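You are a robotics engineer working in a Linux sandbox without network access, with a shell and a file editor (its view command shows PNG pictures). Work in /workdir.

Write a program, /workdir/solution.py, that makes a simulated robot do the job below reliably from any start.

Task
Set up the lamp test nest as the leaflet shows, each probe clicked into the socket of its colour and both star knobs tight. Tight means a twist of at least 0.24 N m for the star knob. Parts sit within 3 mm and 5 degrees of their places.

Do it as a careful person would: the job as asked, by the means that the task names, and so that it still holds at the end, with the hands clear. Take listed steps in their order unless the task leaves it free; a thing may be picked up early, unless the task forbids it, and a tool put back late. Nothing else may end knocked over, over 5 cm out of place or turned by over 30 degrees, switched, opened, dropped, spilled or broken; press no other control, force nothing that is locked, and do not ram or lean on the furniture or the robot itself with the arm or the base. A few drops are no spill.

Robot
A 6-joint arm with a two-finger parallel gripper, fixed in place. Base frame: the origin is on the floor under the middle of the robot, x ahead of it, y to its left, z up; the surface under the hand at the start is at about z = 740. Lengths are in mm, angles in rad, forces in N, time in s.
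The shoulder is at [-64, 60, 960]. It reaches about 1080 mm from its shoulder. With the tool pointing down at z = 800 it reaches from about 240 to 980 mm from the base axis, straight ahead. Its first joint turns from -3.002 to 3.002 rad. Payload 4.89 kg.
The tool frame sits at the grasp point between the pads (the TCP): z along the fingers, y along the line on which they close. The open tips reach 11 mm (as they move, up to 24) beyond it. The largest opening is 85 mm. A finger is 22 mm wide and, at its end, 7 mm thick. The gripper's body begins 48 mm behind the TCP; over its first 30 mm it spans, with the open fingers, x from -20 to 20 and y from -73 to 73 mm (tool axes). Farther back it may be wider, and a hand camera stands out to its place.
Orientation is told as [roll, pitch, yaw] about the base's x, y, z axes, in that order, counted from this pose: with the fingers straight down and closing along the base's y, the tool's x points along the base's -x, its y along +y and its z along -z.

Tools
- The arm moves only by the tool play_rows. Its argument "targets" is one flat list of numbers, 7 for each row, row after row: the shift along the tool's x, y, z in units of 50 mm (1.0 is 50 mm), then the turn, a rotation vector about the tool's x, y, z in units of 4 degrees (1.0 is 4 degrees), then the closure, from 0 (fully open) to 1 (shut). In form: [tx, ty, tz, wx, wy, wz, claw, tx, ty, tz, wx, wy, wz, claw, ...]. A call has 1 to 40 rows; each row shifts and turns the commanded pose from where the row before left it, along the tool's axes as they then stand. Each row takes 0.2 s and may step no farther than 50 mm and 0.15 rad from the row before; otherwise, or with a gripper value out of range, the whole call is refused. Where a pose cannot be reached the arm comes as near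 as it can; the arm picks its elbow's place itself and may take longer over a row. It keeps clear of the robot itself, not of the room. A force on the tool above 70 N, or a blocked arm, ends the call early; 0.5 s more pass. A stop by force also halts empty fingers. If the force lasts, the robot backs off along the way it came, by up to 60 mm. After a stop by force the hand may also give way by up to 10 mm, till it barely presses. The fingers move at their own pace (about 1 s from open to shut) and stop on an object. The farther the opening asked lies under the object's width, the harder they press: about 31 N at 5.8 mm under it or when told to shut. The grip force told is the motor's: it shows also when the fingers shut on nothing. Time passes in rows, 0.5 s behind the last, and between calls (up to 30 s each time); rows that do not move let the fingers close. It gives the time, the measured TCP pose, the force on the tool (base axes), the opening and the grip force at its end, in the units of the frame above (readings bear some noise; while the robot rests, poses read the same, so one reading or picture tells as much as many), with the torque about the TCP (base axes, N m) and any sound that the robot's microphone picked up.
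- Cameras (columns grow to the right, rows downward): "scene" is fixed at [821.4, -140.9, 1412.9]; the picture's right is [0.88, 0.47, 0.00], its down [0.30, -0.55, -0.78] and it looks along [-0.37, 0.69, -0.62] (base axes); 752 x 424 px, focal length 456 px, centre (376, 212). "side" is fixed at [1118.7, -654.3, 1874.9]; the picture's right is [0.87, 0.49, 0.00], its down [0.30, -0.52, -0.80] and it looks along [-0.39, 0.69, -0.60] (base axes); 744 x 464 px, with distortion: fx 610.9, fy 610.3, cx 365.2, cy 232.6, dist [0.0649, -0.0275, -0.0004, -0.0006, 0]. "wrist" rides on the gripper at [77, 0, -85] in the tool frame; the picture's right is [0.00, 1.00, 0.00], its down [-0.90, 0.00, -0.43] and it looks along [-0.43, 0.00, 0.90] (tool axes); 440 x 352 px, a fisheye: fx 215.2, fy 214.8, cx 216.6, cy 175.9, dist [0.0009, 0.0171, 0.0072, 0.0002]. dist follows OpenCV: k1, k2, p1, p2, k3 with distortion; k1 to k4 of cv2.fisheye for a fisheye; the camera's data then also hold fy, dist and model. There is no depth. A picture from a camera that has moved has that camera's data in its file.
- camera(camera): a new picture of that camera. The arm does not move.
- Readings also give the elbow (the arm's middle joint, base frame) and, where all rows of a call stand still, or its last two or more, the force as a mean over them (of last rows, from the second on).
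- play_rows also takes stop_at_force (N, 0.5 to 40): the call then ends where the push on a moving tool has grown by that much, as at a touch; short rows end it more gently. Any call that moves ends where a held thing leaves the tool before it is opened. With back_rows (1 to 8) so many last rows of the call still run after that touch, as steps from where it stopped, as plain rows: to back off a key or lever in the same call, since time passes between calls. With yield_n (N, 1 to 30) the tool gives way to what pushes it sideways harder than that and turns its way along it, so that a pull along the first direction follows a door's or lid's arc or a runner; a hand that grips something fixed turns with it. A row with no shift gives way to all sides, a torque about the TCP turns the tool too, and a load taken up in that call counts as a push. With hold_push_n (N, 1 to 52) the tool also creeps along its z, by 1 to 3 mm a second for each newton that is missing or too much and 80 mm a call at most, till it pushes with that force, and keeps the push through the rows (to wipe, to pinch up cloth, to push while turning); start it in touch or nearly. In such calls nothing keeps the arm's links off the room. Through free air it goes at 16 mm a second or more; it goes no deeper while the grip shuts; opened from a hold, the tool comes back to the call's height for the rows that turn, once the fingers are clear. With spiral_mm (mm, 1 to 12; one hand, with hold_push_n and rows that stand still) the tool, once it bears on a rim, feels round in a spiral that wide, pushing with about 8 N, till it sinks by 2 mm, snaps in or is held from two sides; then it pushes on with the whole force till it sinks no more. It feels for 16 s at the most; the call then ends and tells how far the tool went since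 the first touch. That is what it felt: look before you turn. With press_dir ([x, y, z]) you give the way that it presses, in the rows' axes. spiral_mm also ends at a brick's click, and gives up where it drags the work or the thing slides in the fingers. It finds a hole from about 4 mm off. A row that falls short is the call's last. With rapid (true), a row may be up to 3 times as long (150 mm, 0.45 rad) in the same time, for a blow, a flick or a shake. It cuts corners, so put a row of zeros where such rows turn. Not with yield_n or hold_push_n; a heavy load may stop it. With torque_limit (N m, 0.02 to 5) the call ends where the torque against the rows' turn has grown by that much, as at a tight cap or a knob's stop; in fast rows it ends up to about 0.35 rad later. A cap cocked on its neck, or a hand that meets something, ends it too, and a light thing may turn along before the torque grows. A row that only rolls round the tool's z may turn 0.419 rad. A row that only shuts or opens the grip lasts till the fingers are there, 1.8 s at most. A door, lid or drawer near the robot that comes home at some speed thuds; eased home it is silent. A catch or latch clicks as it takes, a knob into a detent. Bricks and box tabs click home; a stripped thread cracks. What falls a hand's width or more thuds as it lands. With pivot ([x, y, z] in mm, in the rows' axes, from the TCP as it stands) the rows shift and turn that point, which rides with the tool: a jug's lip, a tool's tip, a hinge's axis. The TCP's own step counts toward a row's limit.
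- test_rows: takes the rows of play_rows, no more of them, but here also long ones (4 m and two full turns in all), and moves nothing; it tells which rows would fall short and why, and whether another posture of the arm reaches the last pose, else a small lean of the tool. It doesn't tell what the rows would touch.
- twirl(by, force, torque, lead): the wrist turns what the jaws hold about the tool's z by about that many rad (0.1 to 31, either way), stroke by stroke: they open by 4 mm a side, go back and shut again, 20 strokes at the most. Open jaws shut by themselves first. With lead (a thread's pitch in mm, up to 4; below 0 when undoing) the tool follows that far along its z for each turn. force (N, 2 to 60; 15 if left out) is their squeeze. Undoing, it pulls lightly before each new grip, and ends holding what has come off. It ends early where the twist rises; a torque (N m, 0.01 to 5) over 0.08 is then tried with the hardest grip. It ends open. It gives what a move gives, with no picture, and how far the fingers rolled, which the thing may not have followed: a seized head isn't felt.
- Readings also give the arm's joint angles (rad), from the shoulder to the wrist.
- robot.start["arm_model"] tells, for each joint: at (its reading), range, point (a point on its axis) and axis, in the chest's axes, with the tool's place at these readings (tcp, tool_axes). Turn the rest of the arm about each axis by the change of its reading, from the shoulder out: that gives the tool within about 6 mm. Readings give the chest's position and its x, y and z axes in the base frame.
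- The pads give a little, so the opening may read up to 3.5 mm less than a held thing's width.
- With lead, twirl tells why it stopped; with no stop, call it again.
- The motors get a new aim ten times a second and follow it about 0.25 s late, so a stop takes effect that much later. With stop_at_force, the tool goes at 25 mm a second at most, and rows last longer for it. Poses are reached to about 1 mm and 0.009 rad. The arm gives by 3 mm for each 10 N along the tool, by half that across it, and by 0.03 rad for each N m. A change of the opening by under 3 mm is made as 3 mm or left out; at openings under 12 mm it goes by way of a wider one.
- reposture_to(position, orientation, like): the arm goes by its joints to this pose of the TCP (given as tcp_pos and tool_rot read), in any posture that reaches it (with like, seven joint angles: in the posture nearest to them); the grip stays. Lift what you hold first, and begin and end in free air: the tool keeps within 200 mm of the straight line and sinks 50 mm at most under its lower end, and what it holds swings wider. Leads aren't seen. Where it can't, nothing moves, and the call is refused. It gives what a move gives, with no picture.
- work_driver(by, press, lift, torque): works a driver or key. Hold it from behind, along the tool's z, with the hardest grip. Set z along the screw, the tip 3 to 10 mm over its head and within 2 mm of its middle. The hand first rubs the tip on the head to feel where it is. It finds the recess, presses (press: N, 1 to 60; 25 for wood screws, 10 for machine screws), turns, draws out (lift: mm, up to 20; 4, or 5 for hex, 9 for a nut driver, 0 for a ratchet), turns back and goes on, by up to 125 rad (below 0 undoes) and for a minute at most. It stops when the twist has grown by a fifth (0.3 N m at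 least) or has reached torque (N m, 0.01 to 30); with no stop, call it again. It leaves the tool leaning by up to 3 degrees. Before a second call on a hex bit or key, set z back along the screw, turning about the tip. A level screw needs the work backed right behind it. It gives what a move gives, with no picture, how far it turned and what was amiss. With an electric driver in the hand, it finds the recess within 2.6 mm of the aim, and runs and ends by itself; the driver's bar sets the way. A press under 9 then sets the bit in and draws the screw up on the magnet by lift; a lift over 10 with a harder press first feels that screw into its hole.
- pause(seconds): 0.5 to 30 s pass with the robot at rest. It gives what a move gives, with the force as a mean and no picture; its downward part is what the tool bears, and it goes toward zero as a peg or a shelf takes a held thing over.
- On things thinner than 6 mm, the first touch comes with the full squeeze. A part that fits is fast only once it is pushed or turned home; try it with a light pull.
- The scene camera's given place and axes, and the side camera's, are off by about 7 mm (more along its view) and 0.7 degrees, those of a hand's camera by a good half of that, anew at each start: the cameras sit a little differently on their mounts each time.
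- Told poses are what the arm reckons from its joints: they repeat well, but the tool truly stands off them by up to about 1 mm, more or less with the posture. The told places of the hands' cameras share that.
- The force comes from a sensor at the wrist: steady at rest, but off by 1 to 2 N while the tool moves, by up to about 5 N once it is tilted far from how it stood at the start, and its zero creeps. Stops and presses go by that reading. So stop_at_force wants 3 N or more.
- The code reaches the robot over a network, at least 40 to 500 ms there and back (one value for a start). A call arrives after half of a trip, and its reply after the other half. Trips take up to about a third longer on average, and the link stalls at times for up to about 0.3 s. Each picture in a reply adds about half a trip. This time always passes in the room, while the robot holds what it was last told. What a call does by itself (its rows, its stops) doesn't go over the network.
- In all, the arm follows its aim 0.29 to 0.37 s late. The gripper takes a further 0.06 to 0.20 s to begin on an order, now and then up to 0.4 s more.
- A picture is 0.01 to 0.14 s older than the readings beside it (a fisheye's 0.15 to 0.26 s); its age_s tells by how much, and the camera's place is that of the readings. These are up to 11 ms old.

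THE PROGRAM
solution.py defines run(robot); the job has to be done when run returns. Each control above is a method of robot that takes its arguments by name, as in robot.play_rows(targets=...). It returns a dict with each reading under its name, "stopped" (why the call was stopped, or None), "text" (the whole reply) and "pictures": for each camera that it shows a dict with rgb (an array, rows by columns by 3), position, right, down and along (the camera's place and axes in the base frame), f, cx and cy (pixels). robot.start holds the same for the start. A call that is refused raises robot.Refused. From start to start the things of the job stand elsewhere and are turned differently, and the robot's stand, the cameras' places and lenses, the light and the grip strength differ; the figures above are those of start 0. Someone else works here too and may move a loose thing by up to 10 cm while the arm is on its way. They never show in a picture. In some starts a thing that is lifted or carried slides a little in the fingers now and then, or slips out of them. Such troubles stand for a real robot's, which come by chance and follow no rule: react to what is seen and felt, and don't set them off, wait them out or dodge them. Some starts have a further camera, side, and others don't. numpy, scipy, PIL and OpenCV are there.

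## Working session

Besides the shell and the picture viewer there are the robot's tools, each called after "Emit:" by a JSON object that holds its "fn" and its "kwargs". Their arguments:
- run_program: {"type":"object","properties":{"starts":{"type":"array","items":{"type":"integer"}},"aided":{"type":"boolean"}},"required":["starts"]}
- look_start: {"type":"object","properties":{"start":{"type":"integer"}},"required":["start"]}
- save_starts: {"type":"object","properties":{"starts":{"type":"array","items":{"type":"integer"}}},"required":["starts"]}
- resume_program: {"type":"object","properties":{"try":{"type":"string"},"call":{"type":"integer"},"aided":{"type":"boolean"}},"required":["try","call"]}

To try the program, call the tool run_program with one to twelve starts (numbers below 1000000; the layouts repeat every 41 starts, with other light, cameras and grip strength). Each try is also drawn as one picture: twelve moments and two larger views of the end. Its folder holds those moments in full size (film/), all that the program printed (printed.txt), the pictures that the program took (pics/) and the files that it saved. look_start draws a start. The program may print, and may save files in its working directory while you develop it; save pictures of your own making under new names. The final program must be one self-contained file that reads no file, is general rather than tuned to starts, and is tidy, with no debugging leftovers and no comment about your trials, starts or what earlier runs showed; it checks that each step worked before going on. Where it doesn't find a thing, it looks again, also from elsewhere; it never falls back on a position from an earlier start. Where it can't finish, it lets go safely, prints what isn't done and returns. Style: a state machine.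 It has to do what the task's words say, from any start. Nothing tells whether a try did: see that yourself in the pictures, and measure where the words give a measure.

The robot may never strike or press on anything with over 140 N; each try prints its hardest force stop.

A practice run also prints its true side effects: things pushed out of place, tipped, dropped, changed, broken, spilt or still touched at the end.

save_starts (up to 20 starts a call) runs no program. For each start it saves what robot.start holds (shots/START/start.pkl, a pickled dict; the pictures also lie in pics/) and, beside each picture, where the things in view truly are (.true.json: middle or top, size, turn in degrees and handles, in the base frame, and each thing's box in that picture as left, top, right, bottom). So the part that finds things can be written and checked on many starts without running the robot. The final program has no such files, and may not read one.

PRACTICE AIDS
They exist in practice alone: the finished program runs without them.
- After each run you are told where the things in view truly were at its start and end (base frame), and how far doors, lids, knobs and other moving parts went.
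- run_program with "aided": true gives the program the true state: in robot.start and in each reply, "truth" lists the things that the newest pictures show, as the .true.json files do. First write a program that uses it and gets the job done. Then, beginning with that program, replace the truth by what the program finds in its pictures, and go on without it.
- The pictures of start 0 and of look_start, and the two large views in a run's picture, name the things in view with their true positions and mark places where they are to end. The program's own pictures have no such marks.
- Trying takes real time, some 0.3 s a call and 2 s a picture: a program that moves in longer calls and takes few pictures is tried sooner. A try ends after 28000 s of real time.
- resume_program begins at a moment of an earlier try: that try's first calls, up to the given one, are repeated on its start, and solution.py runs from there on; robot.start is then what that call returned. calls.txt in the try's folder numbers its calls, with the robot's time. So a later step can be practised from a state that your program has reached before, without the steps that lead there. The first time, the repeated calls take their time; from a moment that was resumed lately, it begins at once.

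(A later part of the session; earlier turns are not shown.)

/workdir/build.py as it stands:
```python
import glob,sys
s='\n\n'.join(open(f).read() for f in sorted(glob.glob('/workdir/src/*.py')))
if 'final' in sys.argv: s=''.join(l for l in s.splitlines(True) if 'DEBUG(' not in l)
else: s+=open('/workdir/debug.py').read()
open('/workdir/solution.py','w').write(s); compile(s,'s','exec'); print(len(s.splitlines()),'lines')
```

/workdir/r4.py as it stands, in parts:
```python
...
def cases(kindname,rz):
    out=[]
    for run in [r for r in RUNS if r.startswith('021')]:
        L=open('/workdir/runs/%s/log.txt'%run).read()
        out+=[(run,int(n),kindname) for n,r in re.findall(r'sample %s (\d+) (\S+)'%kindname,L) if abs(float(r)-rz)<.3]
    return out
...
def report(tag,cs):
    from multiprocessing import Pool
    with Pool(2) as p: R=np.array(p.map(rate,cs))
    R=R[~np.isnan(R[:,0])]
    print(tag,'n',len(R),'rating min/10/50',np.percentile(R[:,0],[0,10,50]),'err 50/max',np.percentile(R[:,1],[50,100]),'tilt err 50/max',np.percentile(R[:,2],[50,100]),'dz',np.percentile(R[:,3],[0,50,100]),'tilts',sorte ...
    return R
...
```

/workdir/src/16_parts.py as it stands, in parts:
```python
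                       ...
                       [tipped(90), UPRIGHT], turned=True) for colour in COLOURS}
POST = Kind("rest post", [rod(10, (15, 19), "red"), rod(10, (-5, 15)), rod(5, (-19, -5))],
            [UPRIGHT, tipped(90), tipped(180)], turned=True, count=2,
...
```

```bash
cd /workdir && cat src/50_plan.py; cat reg.py; cat r4.py; cat summ.py
```

```text
# ---------------------------------------------------------------- planning

CRUISE = 130.0
ABOVE_ALL = 310.0
ROOMY = 4.0
GAZE = np.array([-0.26, 0.0, 0.966])

# pose: the tool's; part: the part's; opening: the fingers' on the way to or from the part.
Grasp = collections.namedtuple("Grasp", "cost pose part opening grip")


@functools.lru_cache(maxsize=None)
def hand_skin(opening):
    """Points on the fingers' ends, and on the rest of the hand."""
    solids = fingers(opening).solids
    return (np.vstack([solid.skin(3.5) for solid in solids[:4]]),
            np.vstack([solid.skin(8) for solid in solids[4:]] + wrist_skin()))


@functools.lru_cache(maxsize=None)
def wrist_skin():
    return [solid.skin(13) for solid in WRIST]


@functools.lru_cache(maxsize=None)
def pad_corners(width):
    return np.vstack([solid.corners for opening in (width, width + 9) for solid in fingers(round(opening)).solids[:2]])


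def lowest_pad(pose, width):
    """How low the pads come while they close on that width."""
    return pose(pad_corners(width))[:, 2].min()


def lets_go(pose, width, level, most_lean):
    """Whether a hand in that pose can set a part down: leaning little, with level fingers that stay over the level."""
    return lean_of(pose.R) < most_lean and abs(pose.R[2, 1]) < 0.3 and lowest_pad(pose, width) > level - 3


def approaches(thing, grip):
    """Tool axes that could take the thing by that grip, each with its cost."""
    axis = thing.pose.R[:, 2]
    if not thing.kind.turned or grip.across[2]:
        lines = [(0, thing.pose.R @ grip.across)]
    elif abs(axis[2]) > 0.9:
        lines = [(0, unit(np.cross(axis, heading(yaw)))) for yaw in np.radians(np.arange(0, 180, 15))]
    else:
        lines = [(abs(roll) / 10, spin(axis * math.radians(roll)) @ unit(np.cross(axis, Z))) for roll in (0, -7, 7, -15, 15)]
    for cost, closing in lines:
        if abs(closing[2]) < 0.6:
            for lean in (0, -12, 12, -24, 24, -35, 35, -45, 45, -55, 55):
                along = spin(closing * math.radians(lean)) @ unit(closing * closing[2] - Z)
                for y in (closing, -closing):
                    yield cost + abs(lean) / 50, np.array([np.cross(y, along), y, along]).T


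def facing(thing, R):
    """The thing's pose; a turned part's is rolled about its axis till its y lies along the tool's y or x."""
    if not thing.kind.turned:
        return thing.pose
    axis = thing.pose.R[:, 2]
    side = R[:, 1] if abs(R[:, 1] @ axis) < 0.7 else R[:, 0]
    x = unit(np.cross(side, axis))
    return Pose(thing.pose.p, np.array([x, np.cross(axis, x), axis]).T)


class Planner:
    """Chooses grasps, places and ways that the arm reaches and that touch nothing else."""

    def __init__(self, kin, bench):
        self.kin, self.bench = kin, bench

    def clearance(self, pose, opening, things, load=None):
        """The room round the hand and its load, told up to ROOMY; all but the fingers' ends count as stouter."""
        bench, least = self.bench, ROOMY
        tips, rest = (pose(points) for points in hand_skin(round(opening)))
        if tips[:, 2].min() < bench.level + 0.2:
            return -ROOMY
        for points, stout in [(tips, 0), (rest, 4)] + ([(pose(load), 2)] if load is not None else []):
            low, high = points.min(0), points.max(0)
            for thing in things:
                extra = stout + 5 * (thing is bench.leaflet)
                if np.linalg.norm(thing.pose.p - thing.pose.p.clip(low, high)) < thing.kind.radius + least + extra:
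                    least = thing.distance(points, least + extra) - extra
            if bench.room is not None and low[2] < bench.level + 90:
                least = min(least, bench.room[bench.chart.cells(points[points[:, 2] < bench.level + 90])].min() - 5)
        return min(least, rest[:, 2].min() - bench.level - 3)

    def posture(self, pose, q=None):
        """Joint angles for the pose, if the arm's links are then clear of the bench and the leaflet."""
        q = self.kin.solve(pose, q)
        if q is None:
            return None
        links, leaflet = self.kin.links(q), self.bench.leaflet
        clear = links[:, 2].min() > self.bench.level + 120 and (not leaflet or leaflet.distance(links, 71) > 70)
        return q if clear else None

    def overhead(self, pose):
        height = self.bench.level + (CRUISE if self.bench.leaflet else ABOVE_ALL)
        return pose.at_height(max(pose.p[2], height))

    def reaches(self, pose):
        q = self.posture(pose)
        return q is not None and self.posture(self.overhead(pose), q) is not None

    def route(self, start, q, goal, opening, load=None):
        """Stations from start to goal: straight up, across by a free way, straight down."""
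        up, over = self.overhead(start), self.overhead(goal)
        hub = self.bench.plate.pose([0, -170, 0]) if self.bench.plate else self.kin.tool.p

        def toward_hub(pose, share):
            return pose.shifted((hub - pose.p) * [share, share, 0])

        def high(pose):
            return toward_hub(pose, 0.5).at_height(self.bench.level + ABOVE_ALL + 40)

        for vias in ([], [toward_hub(up, 0.5)], [toward_hub(over, 0.5)], [toward_hub(up, 0.5), toward_hub(over, 0.5)],
                     [toward_hub(up, 1), toward_hub(over, 1)], [high(up), high(over)]):
            if self.passes([up, *vias, over], q, opening, load):
                return [up, *vias, over, goal]
        raise Setback("no free way was found")

    def passes(self, stations, q, opening, load):
        for a, b in zip(stations, stations[1:]):
            for pose in self.kin.between(a, b, 30, 0.2):
                q = self.posture(pose, q)
                if q is None or self.clearance(pose, opening, self.bench.things(), load) < 0:
                    return False
        return True

    def gaze(self, mount, target, distance, yaw, lean):
        R = hand(yaw, math.radians(lean))
        return Pose(target - R @ (mount.p + GAZE * distance), R)

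    def sees_from(self, pose, mount, target):
        """Whether the hand can stand there and has a free line of sight to the target."""
        eye, things = pose(mount.p), self.bench.things()
        depth = cast(eye, unit(target - eye)[None], things).depth[0]
        return depth > np.linalg.norm(target - eye) - 70 and self.reaches(pose) and self.clearance(pose, 85, things) >= ROOMY

    def vantage(self, mount, target, distance, yaw, sideways=(0,)):
        """Poses side by side that look steeply down on the target, turned as little as may be from the yaw."""
        options = [(abs(turn) / 90 + abs(lean + 10) / 12, turn, lean)
                   for turn in range(-150, 181, 30) for lean in (-10, -25, 5, 20, 35)]
        for _, turn, lean in sorted(options):
            middle = self.gaze(mount, target, distance, yaw + math.radians(turn), lean)
            poses = [middle.shifted(middle.R[:, 1] * side) for side in sideways]
            if all(self.sees_from(pose, mount, target) for pose in poses):
                return poses
        return []

    def grasps(self, thing):
        """Every grasp that would hold the thing, whatever stands round it, the best first."""
        found = []
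        floor = max(self.bench.level, thing.pose(thing.kind.corners)[:, 2].min() - 0.5)
        lying = thing.kind.turned and abs(thing.pose.R[2, 2]) <= 0.9
        shifts, backs = (range(-15, 16, 3), (0, 2.5)) if lying else ((0,), (0, 2.5, 6))
        for grip in GRIPS[thing.kind]:
            tip = tip_reach(grip.width)
            for cost, R in approaches(thing, grip):
                part = facing(thing, R)
                centre, contacts = part(grip.centre), part(grip.contacts)
                sideways = unit(np.cross(R[:, 1], Z)) if grip.across[2] else part.R[:, 2]
                for shift in shifts:
                    deep = Pose(centre + sideways * shift - R[:, 2] * (tip - grip.bite), R)
                    lift = max(0, floor + 1.2 - lowest_pad(deep, grip.width))
                    for back in backs:
                        pose = deep.shifted(Z * lift - R[:, 2] * back)
                        x, _, z = pose.local(contacts).T
                        held = (np.abs(x) < 10) & (z < tip - 2) & (z > tip - 37)
                        if held.sum() >= 5:
                            off_centre = np.linalg.norm(contacts[held].mean(0) - centre)
                            weak = 6 / held.sum() + off_centre / 10 + back / 5 + abs(shift) / 30
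                            found.append(Grasp(grip.cost + cost + weak, pose, part, None, grip))
        return sorted(found, key=first)

    def with_room(self, grasp, kind, others, least):
        """The grasp with the opening that leaves most room, dearer if that is little; None if it can't be made."""
        x, y, z = grasp.pose.local(grasp.part(kind.skin)).T
        between_pads = (np.abs(x) < 12) & (z < tip_reach(grasp.grip.width) + 1) & (z > -12)
        if (np.abs(y[between_pads]) > grasp.grip.width / 2 + 2.5).any():
            return None
        room = self.clearance(grasp.pose, grasp.grip.width, others)
        if room < least or not self.reaches(grasp.pose):
            return None
        options = []
        for gap in (7, 4.5, 2.5):
            opening, things = grasp.grip.width + 2 * gap, [*others, Thing(kind, grasp.part)]
            options.append((min(room, *(self.clearance(grasp.pose.shifted(Z * up), opening, things) for up in (0, 14))), gap))
            if options[-1][0] >= room:
                break
        room, gap = max(options)
        cost = grasp.cost + 3 * (1 - room / ROOMY) ** 2
        return grasp._replace(cost=cost, opening=grasp.grip.width + 2 * gap) if room >= least else None

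    def best_put(self, grasp, kind, places, most_lean, others):
        """The best of some (cost, place) for the part that the grasp holds."""
        tool, best = grasp.part.inv() @ grasp.pose, None
        puts = []
        for cost, place in places:
            pose = place @ tool
            if lets_go(pose, grasp.grip.width, self.bench.level, most_lean):
                lift = Z * max(self.bench.level + 0.8 - lowest_pad(pose, grasp.grip.width), 0)
                roll = abs(self.kin.split(pose)[1] - self.kin.ahead(pose))
                cost += (lean_of(pose.R) / 40) ** 2 + (roll / 4) ** 2
                puts.append(Grasp(cost, pose.shifted(lift), place.shifted(lift), None, grasp.grip))
        for put in sorted(puts, key=first):
            if best and put.cost > best.cost - 0.2:
                break
            put = self.with_room(put, kind, others, 0.3)
            if put and (not best or put.cost < best.cost):
                best = put
        return best

    def best_pair(self, thing, put_for, fits, least):
        """The cheapest grasp of the thing that fits and that put_for finds a put for, as (grasp, put)."""
        others, best, lowest, tries = self.bench.things(thing), None, math.inf, 0
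        for grasp in filter(fits, self.grasps(thing)):
            if grasp.cost > lowest - 0.2 or tries > 12:
                break
            grasp = self.with_room(grasp, thing.kind, others, least)
            if grasp and grasp.cost < lowest:
                tries += 1
                put = put_for(grasp)
                if put and grasp.cost + put.cost / 2 < lowest:
                    best, lowest = (grasp, put), grasp.cost + put.cost / 2
        return best

    def to_seat(self, thing, seat, least):
        """A grasp and a put that take the thing straight to its seat."""
        home, others = self.bench.home(seat), self.bench.things(thing)
        rolls = np.radians(np.arange(0, 360, 15)) if thing.kind.turned else [0]
        places = [(0, home @ Pose(np.zeros(3), spin(Z * roll))) for roll in rolls]

        def fits(grasp):
            return grasp.grip.seats and lean_of(grasp.part.R.T @ grasp.pose.R) < seat.lean

        return self.best_pair(thing, lambda grasp: self.best_put(grasp, thing.kind, places, seat.lean + 1, others), fits, least)

    def free_spots(self, but):
        """Places on the mat that are well within reach and far from everything, the best first."""
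        bench = self.bench
        spots = bench.plate.pose([[u, v, 0] for u in range(-360, 361, 40) for v in range(-380, 200, 40)])
        spots[:, 2] = bench.level
        cells, rated = bench.chart.cells(spots), []
        for spot, room, mat in zip(spots, bench.room[cells], bench.mat[cells]):
            room = min(room, *(thing.distance(spot[None] + 8 * Z, 110) for thing in bench.things(but)))
            if mat and room > 55:
                cost = (110 - room) / 20 + abs(span(spot, self.kin.foot) - 560) / 100 + span(spot, bench.plate.pose.p) / 500
                rated.append((cost, spot))
        return [spot for _, spot in sorted(rated, key=first)]

    def put_aside(self, grasp, kind, rest, spots, others):
        """A put that lays the grasp's part on a free spot, so turned that it is easy to take up again."""
        places = []
        for order, spot in enumerate(spots):
            for yaw in np.radians(np.arange(0, 360, 30)):
                for roll in ((0, math.pi) if kind.turned else (0,)):
                    R = spin(Z * yaw) @ rest.R @ spin(Z * roll)
                    outward = heading(bearing(spot - self.kin.foot) - 0.6)
                    awkward = np.linalg.norm(R[:2, 2]) * (1 - R[:, 2] @ outward)
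                    places.append((0.3 * order + awkward, Pose(spot + rest.p, R)))
        return self.best_put(grasp, kind, places, 57, others)

    def aside(self, thing, least):
        """A grasp and a put that take the thing to a free spot, as near to upright as one move allows."""
        kind, others, spots = thing.kind, self.bench.things(thing), self.free_spots(thing)[:3]
        for rest in resting_order(kind):
            def fits(grasp):
                tool = grasp.part.inv() @ grasp.pose
                return any(lets_go(rest @ Pose(np.zeros(3), spin(Z * roll)) @ tool, grasp.grip.width, 0, 56)
                           for roll in {0, math.pi * kind.turned})

            pair = self.best_pair(thing, lambda grasp: self.put_aside(grasp, kind, rest, spots, others), fits, least)
            if pair:
                return pair
        return None


def resting_order(kind):
    """The poses in which a part may be laid aside, the best first. A probe or a post is laid, as it could topple."""
    if kind is JAW:
        return [*kind.rests[:2], kind.rest(tipped(112)), *kind.rests[2:]]
    if kind is POST:
        return [kind.rests[1], kind.rests[0], kind.rests[2]]
    return kind.rests if kind is KNOB else kind.rests[:1]
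from lib import *
import os,sys,time
def survey_case(run):
    L=open('/workdir/runs/%s/log.txt'%run).read()
    import re
    n=int(re.search(r'rated #(\d+)',L).group(1))
    v,b,h=replay(run,n+1); m=Pose(*v.d['mount'])
    vs=[replay(run,i)[0] for i in range(1,n+1)]
    for x in vs: x.pose=x.tool@m
    truth={}
    for x in vs:
        for t in x.truth or []: truth[(t['name'],round(t['centre'][0]/12),round(t['centre'][1]/12))]=t
    b.loose=[]; b.seated={}
    return b,vs[6:]+vs[:6],list(truth.values())
def err(t,truth):
    c=[x for x in truth if x['name']==TN.get(t.kind.name,t.kind.name)]
    if not c: return 999
    x=min(c,key=lambda x:span(x['centre'],t.pose.p)); p=t.pose.p
    if t.kind in RACKS: p=t.pose([0,0,12.5])
    tilt=math.degrees(math.acos(np.clip(t.pose.R[2,2],-1,1)))
    return np.linalg.norm(p-x['centre'])+abs(tilt-x['tilt'])/10
def one(run):
    b,vs,truth=survey_case(run); t0=time.process_time()
    b.update(vs,b.plate.pose.p,750)
    bad=['%s:%.0f'%(t.kind.name,err(t,truth)) for t in b.loose if err(t,truth)>5]
    miss=[k.name for k in LOOSE_KINDS if sum(t.kind is k for t in b.loose)<k.count]
    return '%s %.0fs bad %s missing %s'%(run,time.process_time()-t0,bad,miss)
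RUNS=[os.path.basename(d) for p in ('016','019','020','021') for d in sorted(glob.glob('/workdir/runs/%s_*'%p))]
if __name__=='__main__':
    from multiprocessing import Pool
    with Pool(2) as p:
        for r in p.imap(one,[r for r in RUNS if not sys.argv[1:] or any(a in r for a in sys.argv[1:])]): print(r,flush=True)
from reg import *
import re,lib
def cases(kindname,rz):
    out=[]
    for run in [r for r in RUNS if r.startswith('021')]:
        L=open('/workdir/runs/%s/log.txt'%run).read()
        out+=[(run,int(n),kindname) for n,r in re.findall(r'sample %s (\d+) (\S+)'%kindname,L) if abs(float(r)-rz)<.3]
    return out
def setup(c):
    run,n,name=c
    v,b,h=replay(run,n); v0=replay(run,n-1)[0]
    t=min([t for t in b.loose if t.kind.name==name],key=lambda t:np.linalg.norm((v.project(t.pose.p)[0]+v0.project(t.pose.p)[0])/2-[216,140]))
    return b,[v0,v],t
def tru(vs,name,p):
    return min([x for v in vs for x in v.truth if x['name']==TN.get(name,name) and span(x['centre'],p)<45],key=lambda x:span(x['centre'],p),default=None)
def rate(c):
    b,vs,t=setup(c)
    r=b.recognise(t.kind,t.pose.p,vs,b.things(t))
    x=tru(vs,c[2],t.pose.p)
    if x is None or r is None: return (np.nan,)*5
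    tilt=math.degrees(math.acos(np.clip(r[1].pose.R[2,2],-1,1)))
    return r[0],span(r[1].pose.p,x['centre']),abs(tilt-x['tilt']),r[1].pose.p[2]-x['centre'][2],x['tilt']
def report(tag,cs):
    from multiprocessing import Pool
    with Pool(2) as p: R=np.array(p.map(rate,cs))
    R=R[~np.isnan(R[:,0])]
    print(tag,'n',len(R),'rating min/10/50',np.percentile(R[:,0],[0,10,50]),'err 50/max',np.percentile(R[:,1],[50,100]),'tilt err 50/max',np.percentile(R[:,2],[50,100]),'dz',np.percentile(R[:,3],[0,50,100]),'tilts',sorted(set(R[:,4])),flush=True)
    return R
if __name__=='__main__':
    cs=cases('star knob',0)
    report('now',cs)
    def lying(*s):
        KNOB.lying=list(s); KNOB.paints=list(dict.fromkeys(x.paint for x in KNOB.solids+KNOB.lying if x.paint))
    lying(rod(16,(-3.5,11.5),'black'),rod(5.5,(-11.5,-3.5),'white')); report('white hub',cs)
    PAINTS['black']=lambda h,s,v:((s<.22)&(v<115))|(v<45); report('v45',cs)
    PAINTS['black']=lambda h,s,v:((s<.22)&(v<115))|(v<55); report('v55',cs)
    PAINTS['black']=lambda h,s,v:((s<.22)&(v<115))|(v<.7*cv2.blur(v,(51,51))); report('rel .7',cs)
import sys,glob,re
for d in sorted(sum((glob.glob('/workdir/runs/%s*'%a) for a in sys.argv[1:] if not a.startswith('-')),[]),key=lambda d:(d.split('/')[-1][:3],int(d.split('start')[-1].split('_')[0]))):
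    try: L=open(d+'/log.txt').read().splitlines()
    except Exception: print(d,'no log'); continue
    st=[l for l in L if re.match('[A-Z_]+ ',l)]
    n=lambda s:sum(l.startswith(s) for l in st)
    snaps=[re.search(r'F \[.*?, .*?, (.*?)\]',l).group(1) for l in L if "'snap'" in l]
    last=[l for l in L if 'fit check' in l][-9:]
    dz=[float(re.search(r'd=\[(.*?)\]',l).group(1).split()[2]) for l in last]
    print(d.split('/')[-1],st[-1].split('t=')[0].split()[0],'t='+st[-1].split('t=')[1].strip(),'| aside',n('LAY_ASIDE'),'search',n('SEARCH'),'recover',n('RECOVER'),'spirals',sum('first touch' in l for l in L),'| snaps',snaps,'| dz',dz)
    for i,l in enumerate(L):
        if l.startswith('!!') or ("'heard'" in l and "'snap'" not in l) or 'left the tool' in l or 'Traceback' in l: print('    %d:'%i,l.strip()[:200])
    p=open(d+'/printed.txt').read()
    if 'Traceback' in p: print(p[p.index('Traceback'):][-900:])
```

```bash
cd /workdir && export OMP_NUM_THREADS=1 OPENBLAS_NUM_THREADS=1 && python3 build.py && grep -n "bench.gap\|bench.propped" src/*.py debug.py lib.py; cat debug.py lib.py; time timeout 570 python3 reg.py
```

```text
1845 lines


# ---- development log
import pickle, time, sys
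_D = dict(n=0, t=time.process_time(), w=time.time())
np.set_printoptions(suppress=True, precision=1, linewidth=200)
_print = print


def print(*a):
    _print(*a)
    _log('!!', *a)


def _log(*a):
    with open('log.txt', 'a') as f:
        _print(*a, file=f)


def _bench(b):
    return dict(level=b.level, things=[(t.kind.name, t.pose.p, t.pose.R, t in b.seated.values()) for t in b.things()])


def DEBUG(what, *a):
    if what == 'reply':
        r = a[0]
        if r['stopped'] or 'heard' in r or 'mean force' in r and abs(r['mean force'][2]) > 8:
            _log('     r', r['time'], r['tcp_pos'], 'F', r['force'], 'M', r['moment'], 'o', r['opening'], r['grasp_force'], (r['stopped'] or '')[:70], {k: r[k] for k in ('heard', 'the tool went since the first touch', 'fingers rolled') if k in r})
        _D['reply'] = r
    elif what == 'state':
        j = a[1]
        extra = ''
        if a[0] == 'pick':
            g, p = j.grasp, j.put
            extra = 'at %s tilt %.0f | grasp c%.1f lean %.0f o%.0f w%.0f | put c%.1f lean %.0f o%.0f %s' % (j.part.pose.p, 180 - lean_of(j.part.pose.R), g.cost, lean_of(g.pose.R), g.opening, g.grip.width, p.cost, lean_of(p.pose.R), p.opening, j.onward.__name__)
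        _log('%s %s t=%.0f cpu=%.0f wall=%.0f' % (a[0].upper(), j.part.kind.name if j.part else '', _D['reply']['time'], time.process_time() - _D['t'], time.time() - _D['w']), extra)
    elif what == 'picture':
        j = a[1]
        _D['n'] += 1
        _D['truth'] = a[0].get('truth')
        pickle.dump(dict(pic=a[0]['pictures']['wrist'], truth=_D['truth'], reply={k: v for k, v in j.arm.reply.items() if k not in ('pictures', 'arm_model')}, mount=(j.mount.p, j.mount.R), bench=_bench(j.bench), hold=j.hold and (j.part.kind.name, j.hold.p, j.hold.R)), open('v%03d.pkl' % _D['n'], 'wb'))
    elif what == 'fit':
        name, th, before, views, others = a
        _log('   fit %s %s #%d d=%s rot=%s agree %.2f vis %.2f' % (name, th.kind.name, _D['n'], th.pose.p - before.p, np.degrees(rotvec_of(th.pose.R @ before.R.T)), *agreement(th, views, others)))
        c = [t for t in _D['truth'] or [] if t['name'].replace(' test', '') == th.kind.name]
        if c and name in ('hand', 'pick'):
            t = min(c, key=lambda t: np.linalg.norm(t['centre'] - th.pose.p))
            A = level_axes(views[0].tool.R)
            _log('   truth', name, th.kind.name, 'true-expected', (t['centre'] - before.p) @ A, 'true-fit', (t['centre'] - th.pose.p) @ A, 'tilt', t['tilt'], 'fit %.1f exp %.1f' % (180 - lean_of(th.pose.R), 180 - lean_of(before.R)), 'yaw', t['yaw'], 'fit %.1f' % math.degrees(bearing(th.pose.R[:, 0])))
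    elif what == 'trouble':
        if not isinstance(a[0], Setback):
            import traceback
            _log(traceback.format_exc())
    elif what == 'short':
        if abs(a[0] - _D.get('short', 99)) > .05:
            _log('   short %.1f' % a[0])
        _D['short'] = a[0]
    elif what == 'rated':
        if a[1]:
            _log('      rated #%d' % _D['n'], a[0], [(float(x), y) for x, y in sorted(a[1], reverse=True)[:4]])
    else:
        _log('  ', what, *a)
import glob,pickle
for _f in sorted(glob.glob('/workdir/src/*.py')): exec(compile(open(_f).read(),_f,'exec'))
STD={'stopped','text','time','tcp_pos','tool_rot','force','moment','opening','grasp_force','joint angles','elbow','chest position','chest axes',"joints allow a turn about the tool's z of",'mean force','pictures','truth'}
def rep(a,n,full=False):
    r=a.reply
    print(n,r['time'],r['tcp_pos'],r['tool_rot'],'F',r['force'],'M',r['moment'],'o',r['opening'],r['grasp_force'],(r['stopped'] or '')[:150],{k:str(v)[:200] for k,v in r.items() if k not in STD and not k.startswith('stopped')})
def snap(a,name,cam='wrist'):
    r=a.robot.camera(camera=cam)
    pickle.dump(dict(pic=r['pictures'][cam],reply={k:v for k,v in a.reply.items() if k!='pictures'},truth=r.get('truth')),open(name+'.pkl','wb'))
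def draw(im,view,shapes,pose,col=(0,255,255),sc=1,off=(0,0)):
    for s in shapes:
        q=(view.polygon(pose(s.corners))-off+.5)*sc-.5
        cv2.polylines(im,[np.round(q*16).astype(np.int32)],True,col,1,cv2.LINE_AA,4)
def big(view,sc=2,box=None,g=.75):
    im=np.uint8(255*np.clip(view.rgb[:,:,::-1]/255,0,1)**g)
    if box is not None:
        im=cv2.copyMakeBorder(im,300,300,300,300,0)[box[1]+300:box[3]+300,box[0]+300:box[2]+300]
    return cv2.resize(im,None,fx=sc,fy=sc,interpolation=cv2.INTER_CUBIC)
def toolpose(r): return Pose(r['tcp_pos'],Rotation.from_euler('xyz',r['tool_rot']).as_matrix()@FINGERS_DOWN)
def sheet(ims,cols,f='/workdir/v/a.png'):
    h=max(i.shape[0] for i in ims);w=max(i.shape[1] for i in ims)
    ims=[np.pad(i,((0,h-i.shape[0]+2),(0,w-i.shape[1]+2),(0,0))) for i in ims]
    while len(ims)%cols: ims.append(ims[0]*0)
    cv2.imwrite(f,np.vstack([np.hstack(ims[i:i+cols]) for i in range(0,len(ims),cols)]))
def load(f,mount=None):
    d=pickle.load(open(f,'rb'))
    if 'reply' in d: v=View(d['pic'],toolpose(d['reply']),d['reply']['opening'],mount)
    else: v=View(d['pic'],toolpose(dict(tcp_pos=d['tcp'],tool_rot=d['rot'])),85,mount)
    v.truth=d.get('truth'); return v
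def draw(im,view,thing,col=(0,255,255),sc=1,off=(0,0),all=False):
    t=np.arange(6)[:,None]/6
    for s in thing.solids:
        if not s.paint and not all: continue
        c=thing.pose(s.corners); ring=c[view.rim(c)][:,None]
        q=(view.project(ring[:-1]*(1-t)+ring[1:]*t)-off+.5)*sc-.5
        cv2.polylines(im,[np.round(q*16).astype(np.int32)],True,col,1,cv2.LINE_AA,4)
def crop(view,thing,others=(),half=None,size=300,lines=True):
    c=view.project(thing.pose.p)[0]; half=half or int(thing.kind.radius*view.scale(thing.pose.p)*1.3+4)
    c=np.clip(c,-100,540); half=min(half,190)
    b=[int(c[0])-half,int(c[1])-half,int(c[0])+half,int(c[1])+half]; sc=size/(2*half)
    im=big(view,sc,b)
    if lines:
        draw(im,view,thing,(0,255,255),sc,b[:2],True)
        for p in (Trace(view,thing,others,2).pixels-b[:2]+.5)*sc-.5: cv2.circle(im,tuple(np.round(p).astype(int)),1,(255,0,255),-1)
    return im
def DEBUG(*a): pass
np.set_printoptions(suppress=True,precision=2,linewidth=170)
M0=Pose([77,0,-85],Rotation.from_matrix(np.array([[0,1,0],[-.9,0,-.43],[-.43,0,.9]]).T).as_matrix())
TN={'blue probe':'blue test probe','yellow probe':'yellow test probe','green probe':'green test probe'}
def compare(things,truth):
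    out=[]
    for t in things:
        c=[x for x in truth if x['name']==TN.get(t.kind.name,t.kind.name)]
        if not c: out.append(t.kind.name+' ?'); continue
        x=min(c,key=lambda x:span(x['centre'],t.pose.p)); p=t.pose.p
        if t.kind in RACKS: p=t.pose([0,0,12.5])
        if t.kind is LEAFLET: p=t.pose([0,96.5,132.5])
        tilt=math.degrees(math.acos(np.clip(t.pose.R[2,2],-1,1)))
        out.append('%s d=%s tilt %.0f/%d'%(t.kind.name,(p-x['centre']).round(1),tilt,x['tilt'])+(' yaw %.1f'%((math.degrees(bearing(t.pose.R[:,0]))-x['yaw']+180)%360-180) if not t.kind.turned else ''))
    return out
KINDS={k.name:k for k in LOOSE_KINDS}; KINDS['leaflet']=LEAFLET; KINDS['plate']=plate_kind(COLOURS)
def replay(run,n):
    d=pickle.load(open('/workdir/runs/%s/v%03d.pkl'%(run,n),'rb'))
    v=View(d['pic'],toolpose(d['reply']),d['reply']['opening'],Pose(*d['mount']))
    b=Bench(); b.level=d['bench']['level']
    for name,p,R,seated in d['bench']['things']:
        t=Thing(KINDS[name],Pose(p,R))
        if name=='plate': b.plate=t
        elif name=='leaflet': b.leaflet=t
        elif seated: b.seated[min(b.seats(),key=lambda s:np.linalg.norm(b.home(s).p-t.pose.p))]=t
        else: b.loose.append(t)
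    held=d['hold'] and Thing(KINDS[d['hold'][0]],v.tool@Pose(*d['hold'][1:]))
    v.truth=d.get('truth'); v.d=d
    return v,b,held
def world(run,n):
    v,b,h=replay(run,n); m=Pose(*v.d['mount'])
    vs=[replay(run,i)[0] for i in range(1,12)]
    for x in vs: x.pose=x.tool@m
    b.map_room(vs); s=int(run.split('start')[1])%41
    return b,Planner(Kinematics(pickle.load(open('/workdir/shots/%d/start.pkl'%s,'rb'))),b),m
def topview(b,things,centre,half=70,size=280,extra=()):
    im=np.full((size,size,3),60,np.uint8); sc=size/(2*half); P=b.plate.pose
    for t,col in [(t,(200,200,200)) for t in b.things()]+[(t,(0,255,255)) for t in things]+[(t,(255,120,0)) for t in extra]:
        for s in t.kind.solids[:4] if t.kind.name=='fingers' else t.kind.solids:
            q=(P.local(t.pose(s.corners))-P.local(centre))[:,:2]*[sc,-sc]+size/2
            cv2.polylines(im,[cv2.convexHull(np.round(q).astype(np.int32))],True,col,1,cv2.LINE_AA)
    return im
016_start1 26s bad [] missing []
016_start19 20s bad [] missing []
016_start2 26s bad [] missing []
016_start24 28s bad [] missing []
016_start27 26s bad [] missing []
016_start36 20s bad [] missing []
016_start7 15s bad [] missing []
016_start8 26s bad [] missing []
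019_start1029 24s bad [] missing []
019_start1031 22s bad [] missing []
019_start1034 24s bad [] missing []
019_start1036 27s bad [] missing []
019_start1037 27s bad [] missing []
019_start1038 29s bad [] missing []
019_start1039 34s bad [] missing []
019_start1040 22s bad [] missing []
019_start1041 30s bad [] missing []
019_start1042 22s bad [] missing []
019_start1043 22s bad [] missing []
019_start24 23s bad [] missing []
020_start1045 20s bad [] missing []
020_start1046 27s bad [] missing []
020_start1047 17s bad [] missing []
020_start1048 24s bad [] missing []
020_start1050 25s bad [] missing []
020_start1051 31s bad [] missing []
020_start1053 23s bad [] missing []
020_start1054 24s bad [] missing []
020_start1055 26s bad [] missing []
020_start1056 16s bad [] missing []
020_start1057 21s bad [] missing []
020_start1058 26s bad [] missing []
021_start1025 22s bad [] missing []
021_start1028 20s bad [] missing []
021_start1059 25s bad [] missing []
021_start1060 16s bad [] missing []
021_start1062 22s bad [] missing []
021_start1063 32s bad [] missing []
021_start1064 24s bad [] missing []
021_start1065 25s bad [] missing []
real	8m17.472s
user	15m59.639s
sys	0m2.128s
```

```bash
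cd /workdir && export OMP_NUM_THREADS=1 OPENBLAS_NUM_THREADS=1 && cat > r6.py <<'E'
from r4 import *
if __name__=='__main__':
    for name,rz in (('star knob',0),('star knob',-1),('rest post',0),('rest post',-1)):
        cs=cases(name,rz)[::2]
        if cs: report(name+str(rz),cs)
E
time timeout 550 python3 r6.py; python3 summ.py 023
```

```text
star knob0 n 23 rating min/10/50 [0.66 0.68 0.7 ] err 50/max [0.63 1.1 ] tilt err 50/max [0.09 0.21] dz [-1.29  0.25  1.97] tilts [np.float64(90.0)]
star knob-1 n 5 rating min/10/50 [0.64 0.64 0.69] err 50/max [0.92 0.98] tilt err 50/max [0.06 0.08] dz [0.65 0.88 2.15] tilts [np.float64(180.0)]
rest post0 n 5 rating min/10/50 [0.56 0.57 0.67] err 50/max [0.8  1.98] tilt err 50/max [0.03 0.15] dz [-0.1   0.39  1.44] tilts [np.float64(90.0), np.float64(180.0)]
023_start1070 FINISH t=1360 cpu=123 wall=1042 | aside 6 search 0 recover 1 spirals 4 | snaps ['10.8', '30.4', '13.9'] | dz [0.3, 0.5, -0.2, -0.7, -0.2, -0.5, -0.7, 0.9, 0.8]
    109: !! The nest jaw is not where it was.
    110: !! scrambled [('probe rack', np.float64(1.0)), ('post rack', np.float64(1.0)), ('rest post', np.float64(1.0)), ('blue probe', np.float64(0.0)), ('yellow probe', np.float64(-0.0)), ('green probe', np.f
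    317: !! Setback in pick: the rest post is no longer where it was
    325: !! The rest post is not where it was.
    467: !! The nest is set up.
023_start1071 FINISH t=1396 cpu=121 wall=1040 | aside 7 search 0 recover 1 spirals 3 | snaps ['18.8', '17.6', '29.4'] | dz [0.5, 0.1, -0.7, -0.5, -0.2, -0.6, -0.4, 0.4, 1.3]
    74: !! scramble the star knob is no longer where it was
    99: !! no pair nest jaw
    108: !! scrambled [('probe rack', np.float64(1.0)), ('post rack', np.float64(1.0)), ('nest jaw', np.float64(1.0)), ('rest post', np.float64(1.0)), ('blue probe', np.float64(0.0)), ('yellow probe', np.float
    226: r 482.8 [223.9, 526.4, 789.1] F [0.3, -0.3, -0.1] M [0.03, 0.07, 0.03] o 27.3 0.9 stopped in row 22: the held thing left the tool; the commanded pose is {}
    227: !! Setback in lay_aside: the arm was stopped on its way: stopped in row 22: the held thing left the tool; the commanded pose is now the measured one
    486: !! The nest is set up.
023_start1073 FINISH t=1659 cpu=123 wall=1177 | aside 8 search 0 recover 4 spirals 8 | snaps ['20.3', '29.4', '27.6'] | dz [-0.4, -0.3, -1.4, -1.1, -0.8, -0.8, -1.0, 0.5, 0.8]
    66: r 139.5 [490.9, 405.0, 871.1] F [1.6, -0.1, -1.4] M [-0.02, 0.29, 0.07] o 0.0 29.0 stopped in row 24: the held thing left the tool; the commanded pose is {'heard': 'thud'}
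    67: !! scramble the arm was stopped on its way: stopped in row 24: the held thing left the tool; the commanded pose is now the measured one
    90: !! no pair nest jaw
    93: !! no pair nest jaw
    94: !! scrambled [('probe rack', np.float64(1.0)), ('post rack', np.float64(1.0)), ('nest jaw', np.float64(1.0)), ('nest jaw', np.float64(1.0)), ('rest post', np.float64(-0.0)), ('blue probe', np.float64(
    224: !! The blue probe has not found its seat.
    232: !! The blue probe has not found its seat.
    233: !! Setback in bring: the blue probe won't go in
    251: !! The blue probe has not found its seat.
    353: r 881.0 [438.4, 487.7, 870.5] F [0.0, 0.4, -0.8] M [-0.07, 0.02, 0.05] o 0.0 28.9 stopped in row 12: the held thing left the tool; the commanded pose is {'heard': 'thud'}
    354: !! Setback in bring: the arm was stopped on its way: stopped in row 12: the held thing left the tool; the commanded pose is now the measured one
    425: r 1059.0 [944.4, 294.2, 870.6] F [-0.3, 1.1, 0.3] M [-0.1, -0.01, -0.07] o 0.0 29.5 stopped in row 5: the held thing left the tool; the commanded pose is  {}
    426: !! Setback in bring: the arm was stopped on its way: stopped in row 5: the held thing left the tool; the commanded pose is now the measured one
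    472: r 1168.0 [447.9, 463.2, 871.2] F [-0.2, 2.0, 0.4] M [-0.17, 0.0, -0.18] o 0.0 27.7 stopped in row 4: the held thing left the tool; the commanded pose is  {}
    473: !! Setback in lay_aside: the arm was stopped on its way: stopped in row 4: the held thing left the tool; the commanded pose is now the measured one
    541: !! The nest is set up.
023_start1074 FINISH t=1054 cpu=141 wall=831 | aside 4 search 5 recover 3 spirals 3 | snaps ['15.2', '16.7', '26.2'] | dz [-1.8, -1.3, -0.7]
    75: !! scramble the star knob is no longer where it was
    101: r 246.2 [756.5, -14.8, 869.9] F [0.5, -1.3, 1.1] M [0.16, -0.06, -0.06] o 0.0 30.7 stopped in row 7: the held thing left the tool; the commanded pose is  {}
    102: !! scramble the arm was stopped on its way: stopped in row 7: the held thing left the tool; the commanded pose is now the measured one
    116: r 290.2 [585.1, 88.0, 870.6] F [1.3, -0.1, 0.9] M [-0.03, 0.0, 0.14] o 20.5 1.1 stopped in row 25: the held thing left the tool; the commanded pose is {'heard': 'thud'}
    117: !! scramble the arm was stopped on its way: stopped in row 25: the held thing left the tool; the commanded pose is now the measured one
    127: !! scrambled [('probe rack', np.float64(1.0)), ('post rack', np.float64(1.0)), ('rest post', np.float64(1.0)), ('blue probe', np.float64(-0.3)), ('yellow probe', np.float64(-0.0)), ('green probe', np.
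    290: !! The green probe has not found its seat.
    300: !! The green probe has not found its seat.
    301: !! Setback in bring: the green probe won't go in
    373: r 785.8 [217.5, 493.3, 868.8] F [-0.5, -0.3, -1.1] M [0.12, -0.2, -0.06] o 0.0 30.7 stopped in row 17: the held thing left the tool; the commanded pose is {'heard': 'thud'}
    374: !! Setback in lay_aside: the arm was stopped on its way: stopped in row 17: the held thing left the tool; the commanded pose is now the measured one
    392: r 832.5 [569.1, 296.1, 812.3] F [-0.1, -0.5, -0.2] M [0.12, -0.06, -0.02] o 0.0 22.4 stopped in row 6: the held thing left the tool; the commanded pose is  {}
    393: !! Setback in bring: the rest post has left the fingers
    408: !! The rest post is not where it was.
    462: !! No rest post was found.
    464: !! Not done: the rest post at -52 mm along the plate
    465: !! Not done: the rest post at +52 mm along the plate
    466: !! Not done: the nest jaw at -120 mm along the plate
    467: !! Not done: the nest jaw at +120 mm along the plate
    468: !! Not done: the star knob at -140 mm along the plate
    469: !! Not done: the star knob at +140 mm along the plate
023_start1076 FINISH t=1503 cpu=150 wall=1143 | aside 8 search 0 recover 0 spirals 5 | snaps ['22.1', '25.0', '16.4'] | dz [-0.3, -0.1, -1.9, -1.4, -0.9, -1.2, -1.4, 0.2, 0.4]
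    114: !! scrambled [('probe rack', np.float64(1.0)), ('post rack', np.float64(1.0)), ('rest post', np.float64(1.0)), ('blue probe', np.float64(-0.1)), ('yellow probe', np.float64(0.0)), ('green probe', np.f
    520: !! The nest is set up.
023_start1085 FINISH t=1618 cpu=145 wall=1169 | aside 6 search 0 recover 7 spirals 3 | snaps ['25.5', '20.9', '22.0'] | dz [-1.8, -1.9, -2.5, -1.9, -2.3, -2.0, -2.2, -0.4, -0.4]
    93: !! no pair nest jaw
    99: !! scrambled [('probe rack', np.float64(1.0)), ('post rack', np.float64(1.0)), ('nest jaw', np.float64(1.0)), ('rest post', np.float64(1.0)), ('blue probe', np.float64(0.0)), ('yellow probe', np.float
    214: !! Setback in pick: the fingers met something on their way down
    226: !! Setback in pick: the fingers met something on their way down
    275: !! Setback in pick: the fingers met something on their way down
    289: !! Setback in pick: the fingers met something on their way down
    301: !! Setback in pick: the fingers met something on their way down
    312: !! Setback in pick: the fingers met something on their way down
    323: !! Setback in pick: the fingers met something on their way down
    547: !! The nest is set up.
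023_start1089 FINISH t=1374 cpu=103 wall=973 | aside 6 search 0 recover 0 spirals 4 | snaps ['16.4', '25.0', '20.8'] | dz [-2.5, -0.4, -2.5, -2.1, -1.5, -1.7, -1.7, 0.1, -0.4]
    101: !! no pair nest jaw
    106: !! scrambled [('probe rack', np.float64(1.0)), ('post rack', np.float64(1.0)), ('nest jaw', np.float64(1.0)), ('rest post', np.float64(1.0)), ('blue probe', np.float64(0.0)), ('yellow probe', np.float
    432: !! The nest is set up.
023_start1093 FINISH t=2180 cpu=190 wall=1474 | aside 14 search 0 recover 9 spirals 3 | snaps ['29.8', '22.3', '29.7'] | dz [0.8, -0.3, -0.9, -0.4, -1.0, -0.9, 0.5, 0.0, 0.6]
    101: r 270.4 [640.0, 211.5, 795.5] F [2.1, 1.0, -0.6] M [-0.12, 0.25, 0.1] o 0.0 25.7 stopped in row 22: the held thing left the tool; the commanded pose is {}
    102: !! scramble the arm was stopped on its way: stopped in row 22: the held thing left the tool; the commanded pose is now the measured one
    123: r 353.0 [600.9, 428.1, 870.3] F [0.8, -0.3, 1.5] M [-0.08, 0.0, 0.06] o 7.9 1.3 stopped in row 6: the held thing left the tool; the commanded pose is  {}
    124: !! scramble the arm was stopped on its way: stopped in row 6: the held thing left the tool; the commanded pose is now the measured one
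    129: !! scrambled [('probe rack', np.float64(1.0)), ('post rack', np.float64(1.0)), ('rest post', np.float64(0.0)), ('blue probe', np.float64(-0.0)), ('yellow probe', np.float64(0.0)), ('green probe', np.f
    315: r 833.0 [607.5, 662.2, 870.4] F [-0.2, 0.7, 1.9] M [-0.17, 0.03, -0.03] o 0.0 25.1 stopped in row 6: the held thing left the tool; the commanded pose is  {}
    316: !! Setback in lay_aside: the arm was stopped on its way: stopped in row 6: the held thing left the tool; the commanded pose is now the measured one
    332: r 877.0 [623.5, 630.6, 869.3] F [-1.1, 0.9, 1.1] M [-0.1, -0.04, -0.05] o 0.0 27.9 stopped in row 8: the held thing left the tool; the commanded pose is  {'heard': 'thud'}
    333: !! Setback in lay_aside: the arm was stopped on its way: stopped in row 8: the held thing left the tool; the commanded pose is now the measured one
    346: r 920.9 [690.5, 566.8, 870.7] F [0.1, 0.7, 1.7] M [-0.14, 0.02, -0.01] o 0.0 28.7 stopped in row 7: the held thing left the tool; the commanded pose is  {'heard': 'thud'}
    347: !! Setback in lay_aside: the arm was stopped on its way: stopped in row 7: the held thing left the tool; the commanded pose is now the measured one
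    376: r 1013.0 [696.4, 119.3, 869.8] F [1.2, 0.8, 0.7] M [-0.14, -0.01, 0.12] o 0.0 28.2 stopped in row 5: the held thing left the tool; the commanded pose is  {}
    377: !! Setback in bring: the arm was stopped on its way: stopped in row 5: the held thing left the tool; the commanded pose is now the measured one
    404: r 1105.2 [601.5, 415.1, 870.3] F [0.2, -0.5, 2.6] M [-0.18, -0.04, -0.03] o 0.0 28.3 stopped in row 16: the held thing left the tool; the commanded pose is {'heard': 'thud'}
    405: !! Setback in bring: the arm was stopped on its way: stopped in row 16: the held thing left the tool; the commanded pose is now the measured one
    471: r 1269.9 [503.6, 361.1, 869.3] F [-1.5, 0.9, 1.6] M [-0.14, -0.12, -0.02] o 0.0 28.3 stopped in row 16: the held thing left the tool; the commanded pose is {'heard': 'thud'}
    472: !! Setback in lay_aside: the arm was stopped on its way: stopped in row 16: the held thing left the tool; the commanded pose is now the measured one
    541: r 1434.2 [402.4, 446.8, 869.7] F [1.3, 1.7, -1.0] M [-0.28, 0.26, 0.04] o 0.0 22.9 stopped in row 29: the held thing left the tool; the commanded pose is {}
    542: !! Setback in lay_aside: the arm was stopped on its way: stopped in row 29: the held thing left the tool; the commanded pose is now the measured one
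    562: r 1475.3 [433.5, 491.3, 869.3] F [0.8, 0.7, 0.7] M [-0.12, 0.1, 0.0] o 0.0 26.8 stopped in row 13: the held thing left the tool; the commanded pose is {'heard': 'thud'}
    563: !! Setback in lay_aside: the arm was stopped on its way: stopped in row 13: the held thing left the tool; the commanded pose is now the measured one
    635: r 1921.6 [536.5, 344.1, 870.6] F [0.2, 0.6, 0.9] M [-0.08, 0.03, -0.03] o 0.0 27.3 stopped in row 5: the held thing left the tool; the commanded pose is  {}
    636: !! Setback in bring: the arm was stopped on its way: stopped in row 5: the held thing left the tool; the commanded pose is now the measured one
    678: !! The nest is set up.Traceback (most recent call last):
  File "/workdir/r6.py", line 5, in <module>
    if cs: report(name+str(rz),cs)
           ~~~~~~^^^^^^^^^^^^^^^^^
  File "/workdir/r4.py", line 27, in report
    print(tag,'n',len(R),'rating min/10/50',np.percentile(R[:,0],[0,10,50]),'err 50/max',np.percentile(R[:,1],[50,100]),'tilt err 50/max',np.percentile(R[:,2],[50,100]),'dz',np.percentile(R[:,3],[0,50,100]),'tilts',sorted(set(R[:,4])),flush=True)
                                            ~~~~~~~~~~~~~^^^^^^^^^^^^^^^^^^
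    return _quantile_unchecked(
        a, q, axis, out, overwrite_input, method, keepdims, weights)
    return _ureduce(a,
                    func=_quantile_ureduce_func,
    ...<5 lines>...
                    overwrite_input=overwrite_input,
                    method=method)
    r = func(a, **kwargs)
    result = _quantile(arr,
                       quantiles=q,
    ...<2 lines>...
                       out=out,
                       weights=wgt)
    slices_having_nans = np.isnan(arr[-1, ...])
                                  ~~~^^^^^^^^^
IndexError: index -1 is out of bounds for axis 0 with size 0

real	0m11.183s
user	0m19.931s
sys	0m0.411s
```

```bash
cd /workdir && grep -n "met something" -B14 -A3 runs/023_start1085/log.txt | grep -v rated | cut -c1-230 | head -90
```

```text
201-     r 452.7 [550.1, 478.7, 817.0] F [1.8, 0.0, 4.1] M [0.0, -0.03, 0.04] o 7.2 0.1  {}
202-   touch -0.9
203-NOTE_SEATED yellow probe t=458 cpu=81 wall=447 
204-CHOOSE yellow probe t=458 cpu=81 wall=447 
205-INSPECT blue probe t=458 cpu=81 wall=447 
211-PLAN blue probe t=462 cpu=83 wall=452 
212-PICK blue probe t=462 cpu=85 wall=454 at [400.5 471.9 747.1] tilt 90 | grasp c2.1 lean 7 o19 w14 | put c0.0 lean 0 o28 lay_aside
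213-   fit pick blue probe #53 d=[ 0.4 -0.5 -0. ] rot=[ 0.   0.  -2.9] agree 0.68 vis 0.88
214-     r 479.2 [401.4, 467.2, 771.2] F [-0.1, 0.2, 1.0] M [-0.09, 0.01, 0.02] o 19.2 0.0 stopped in row 12: the force on the tool changed by as much as was ask {}
215:!! Setback in pick: the fingers met something on their way down
216-RECOVER blue probe t=479 cpu=85 wall=460 
217-CHOOSE blue probe t=481 cpu=85 wall=461 
218-INSPECT blue probe t=481 cpu=85 wall=461 
223-PLAN blue probe t=487 cpu=87 wall=467 
224-PICK blue probe t=487 cpu=89 wall=469 at [400.7 471.8 747.2] tilt 90 | grasp c2.1 lean 7 o19 w14 | put c0.0 lean 0 o28 lay_aside
225-   fit pick blue probe #56 d=[ 0.2 -0.5 -0. ] rot=[0.  0.  0.9] agree 0.68 vis 0.88
226-     r 501.9 [402.1, 467.0, 771.2] F [-0.7, 0.3, 0.6] M [-0.05, -0.08, 0.01] o 19.2 0.0 stopped in row 12: the force on the tool changed by as much as was ask {}
227:!! Setback in pick: the fingers met something on their way down
228-RECOVER blue probe t=502 cpu=89 wall=475 
229-CHOOSE blue probe t=504 cpu=89 wall=475 
230-INSPECT green probe t=504 cpu=89 wall=475 
--
262-     r 599.2 [574.7, 455.7, 821.1] F [-0.4, -0.4, 13.0] M [-0.07, 0.03, 0.04] o 7.2 0.2  {}
263-     r 601.1 [574.6, 455.7, 820.6] F [-1.2, -1.2, 17.2] M [-0.04, 0.04, 0.03] o 7.2 0.0  {}
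264-     r 602.9 [574.4, 455.3, 816.7] F [-2.4, -1.8, 20.9] M [-0.09, 0.02, 0.05] o 7.2 0.0  {'heard': 'snap'}
265-   touch -0.8
266-NOTE_SEATED green probe t=609 cpu=95 wall=535 
267-CHOOSE green probe t=609 cpu=95 wall=535 
268-INSPECT blue probe t=609 cpu=95 wall=535 
272-PLAN blue probe t=616 cpu=97 wall=541 
273-PICK blue probe t=616 cpu=100 wall=544 at [399.6 471.6 747.2] tilt 90 | grasp c2.1 lean 7 o19 w14 | put c0.0 lean 0 o28 lay_aside
274-   fit pick blue probe #68 d=[ 0.9  0.3 -0. ] rot=[ 0.   0.  -0.2] agree 0.68 vis 0.88
275-     r 636.3 [402.1, 468.2, 771.6] F [-0.8, -0.6, 1.1] M [0.05, -0.09, 0.02] o 19.2 0.0 stopped in row 12: the force on the tool changed by as much as was ask {}
276:!! Setback in pick: the fingers met something on their way down
277-RECOVER blue probe t=636 cpu=100 wall=552 
278-CHOOSE blue probe t=638 cpu=100 wall=552 
279-INSPECT blue probe t=638 cpu=100 wall=552 
286-PLAN blue probe t=647 cpu=104 wall=563 
287-PICK blue probe t=647 cpu=106 wall=565 at [400.1 472.2 747.2] tilt 90 | grasp c2.1 lean 7 o19 w14 | put c0.0 lean 0 o28 lay_aside
288-   fit pick blue probe #71 d=[ 0.8 -0.4 -0. ] rot=[ 0.   0.  -1.6] agree 0.72 vis 0.88
289-     r 666.7 [402.5, 467.7, 771.6] F [-0.8, 0.1, 1.7] M [-0.06, -0.1, 0.01] o 19.2 0.1 stopped in row 12: the force on the tool changed by as much as was ask {}
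290:!! Setback in pick: the fingers met something on their way down
291-RECOVER blue probe t=667 cpu=106 wall=573 
292-CHOOSE blue probe t=668 cpu=106 wall=573 
293-INSPECT blue probe t=668 cpu=106 wall=573 
295-   found nest jaw [np.float64(0.77)]
298-PLAN blue probe t=678 cpu=109 wall=581 
299-PICK blue probe t=678 cpu=111 wall=586 at [399.8 471.8 747.2] tilt 90 | grasp c2.1 lean 7 o19 w14 | put c0.0 lean 0 o28 lay_aside
300-   fit pick blue probe #74 d=[ 0.9 -0.5 -0. ] rot=[ 0.  -0.   0.2] agree 0.66 vis 0.88
301-     r 697.8 [402.3, 467.0, 771.4] F [-0.5, -0.3, 1.1] M [-0.01, -0.02, 0.03] o 19.2 0.0 stopped in row 12: the force on the tool changed by as much as was ask {}
302:!! Setback in pick: the fingers met something on their way down
303-RECOVER blue probe t=698 cpu=111 wall=594 
304-CHOOSE blue probe t=700 cpu=111 wall=595 
305-INSPECT blue probe t=700 cpu=111 wall=595 
309-PLAN blue probe t=711 cpu=112 wall=601 
310-PICK blue probe t=711 cpu=115 wall=604 at [399.7 471.4 747.1] tilt 90 | grasp c2.1 lean 7 o19 w14 | put c0.0 lean 0 o28 lay_aside
311-   fit pick blue probe #77 d=[ 1.  -0.1 -0. ] rot=[0.  0.  1.2] agree 0.73 vis 0.88
312-     r 731.4 [401.7, 467.2, 771.1] F [-0.3, 0.5, 1.6] M [-0.13, -0.02, 0.03] o 19.2 0.0 stopped in row 12: the force on the tool changed by as much as was ask {}
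313:!! Setback in pick: the fingers met something on their way down
314-RECOVER blue probe t=731 cpu=115 wall=612 
315-CHOOSE blue probe t=733 cpu=115 wall=613 
316-INSPECT blue probe t=733 cpu=115 wall=613 
320-PLAN blue probe t=746 cpu=117 wall=620 
321-PICK blue probe t=746 cpu=119 wall=623 at [399.9 471.2 747. ] tilt 90 | grasp c2.1 lean 7 o19 w14 | put c0.0 lean 0 o28 lay_aside
322-   fit pick blue probe #80 d=[ 0.5  0.2 -0. ] rot=[0.  0.  1.9] agree 0.71 vis 0.88
323-     r 766.4 [401.5, 467.4, 771.4] F [-0.5, -0.3, 0.7] M [0.0, -0.04, 0.03] o 19.2 0.0 stopped in row 12: the force on the tool changed by as much as was ask {}
324:!! Setback in pick: the fingers met something on their way down
325-RECOVER blue probe t=766 cpu=119 wall=630 
326-CHOOSE blue probe t=768 cpu=119 wall=631 
327-INSPECT blue probe t=768 cpu=119 wall=631 
```

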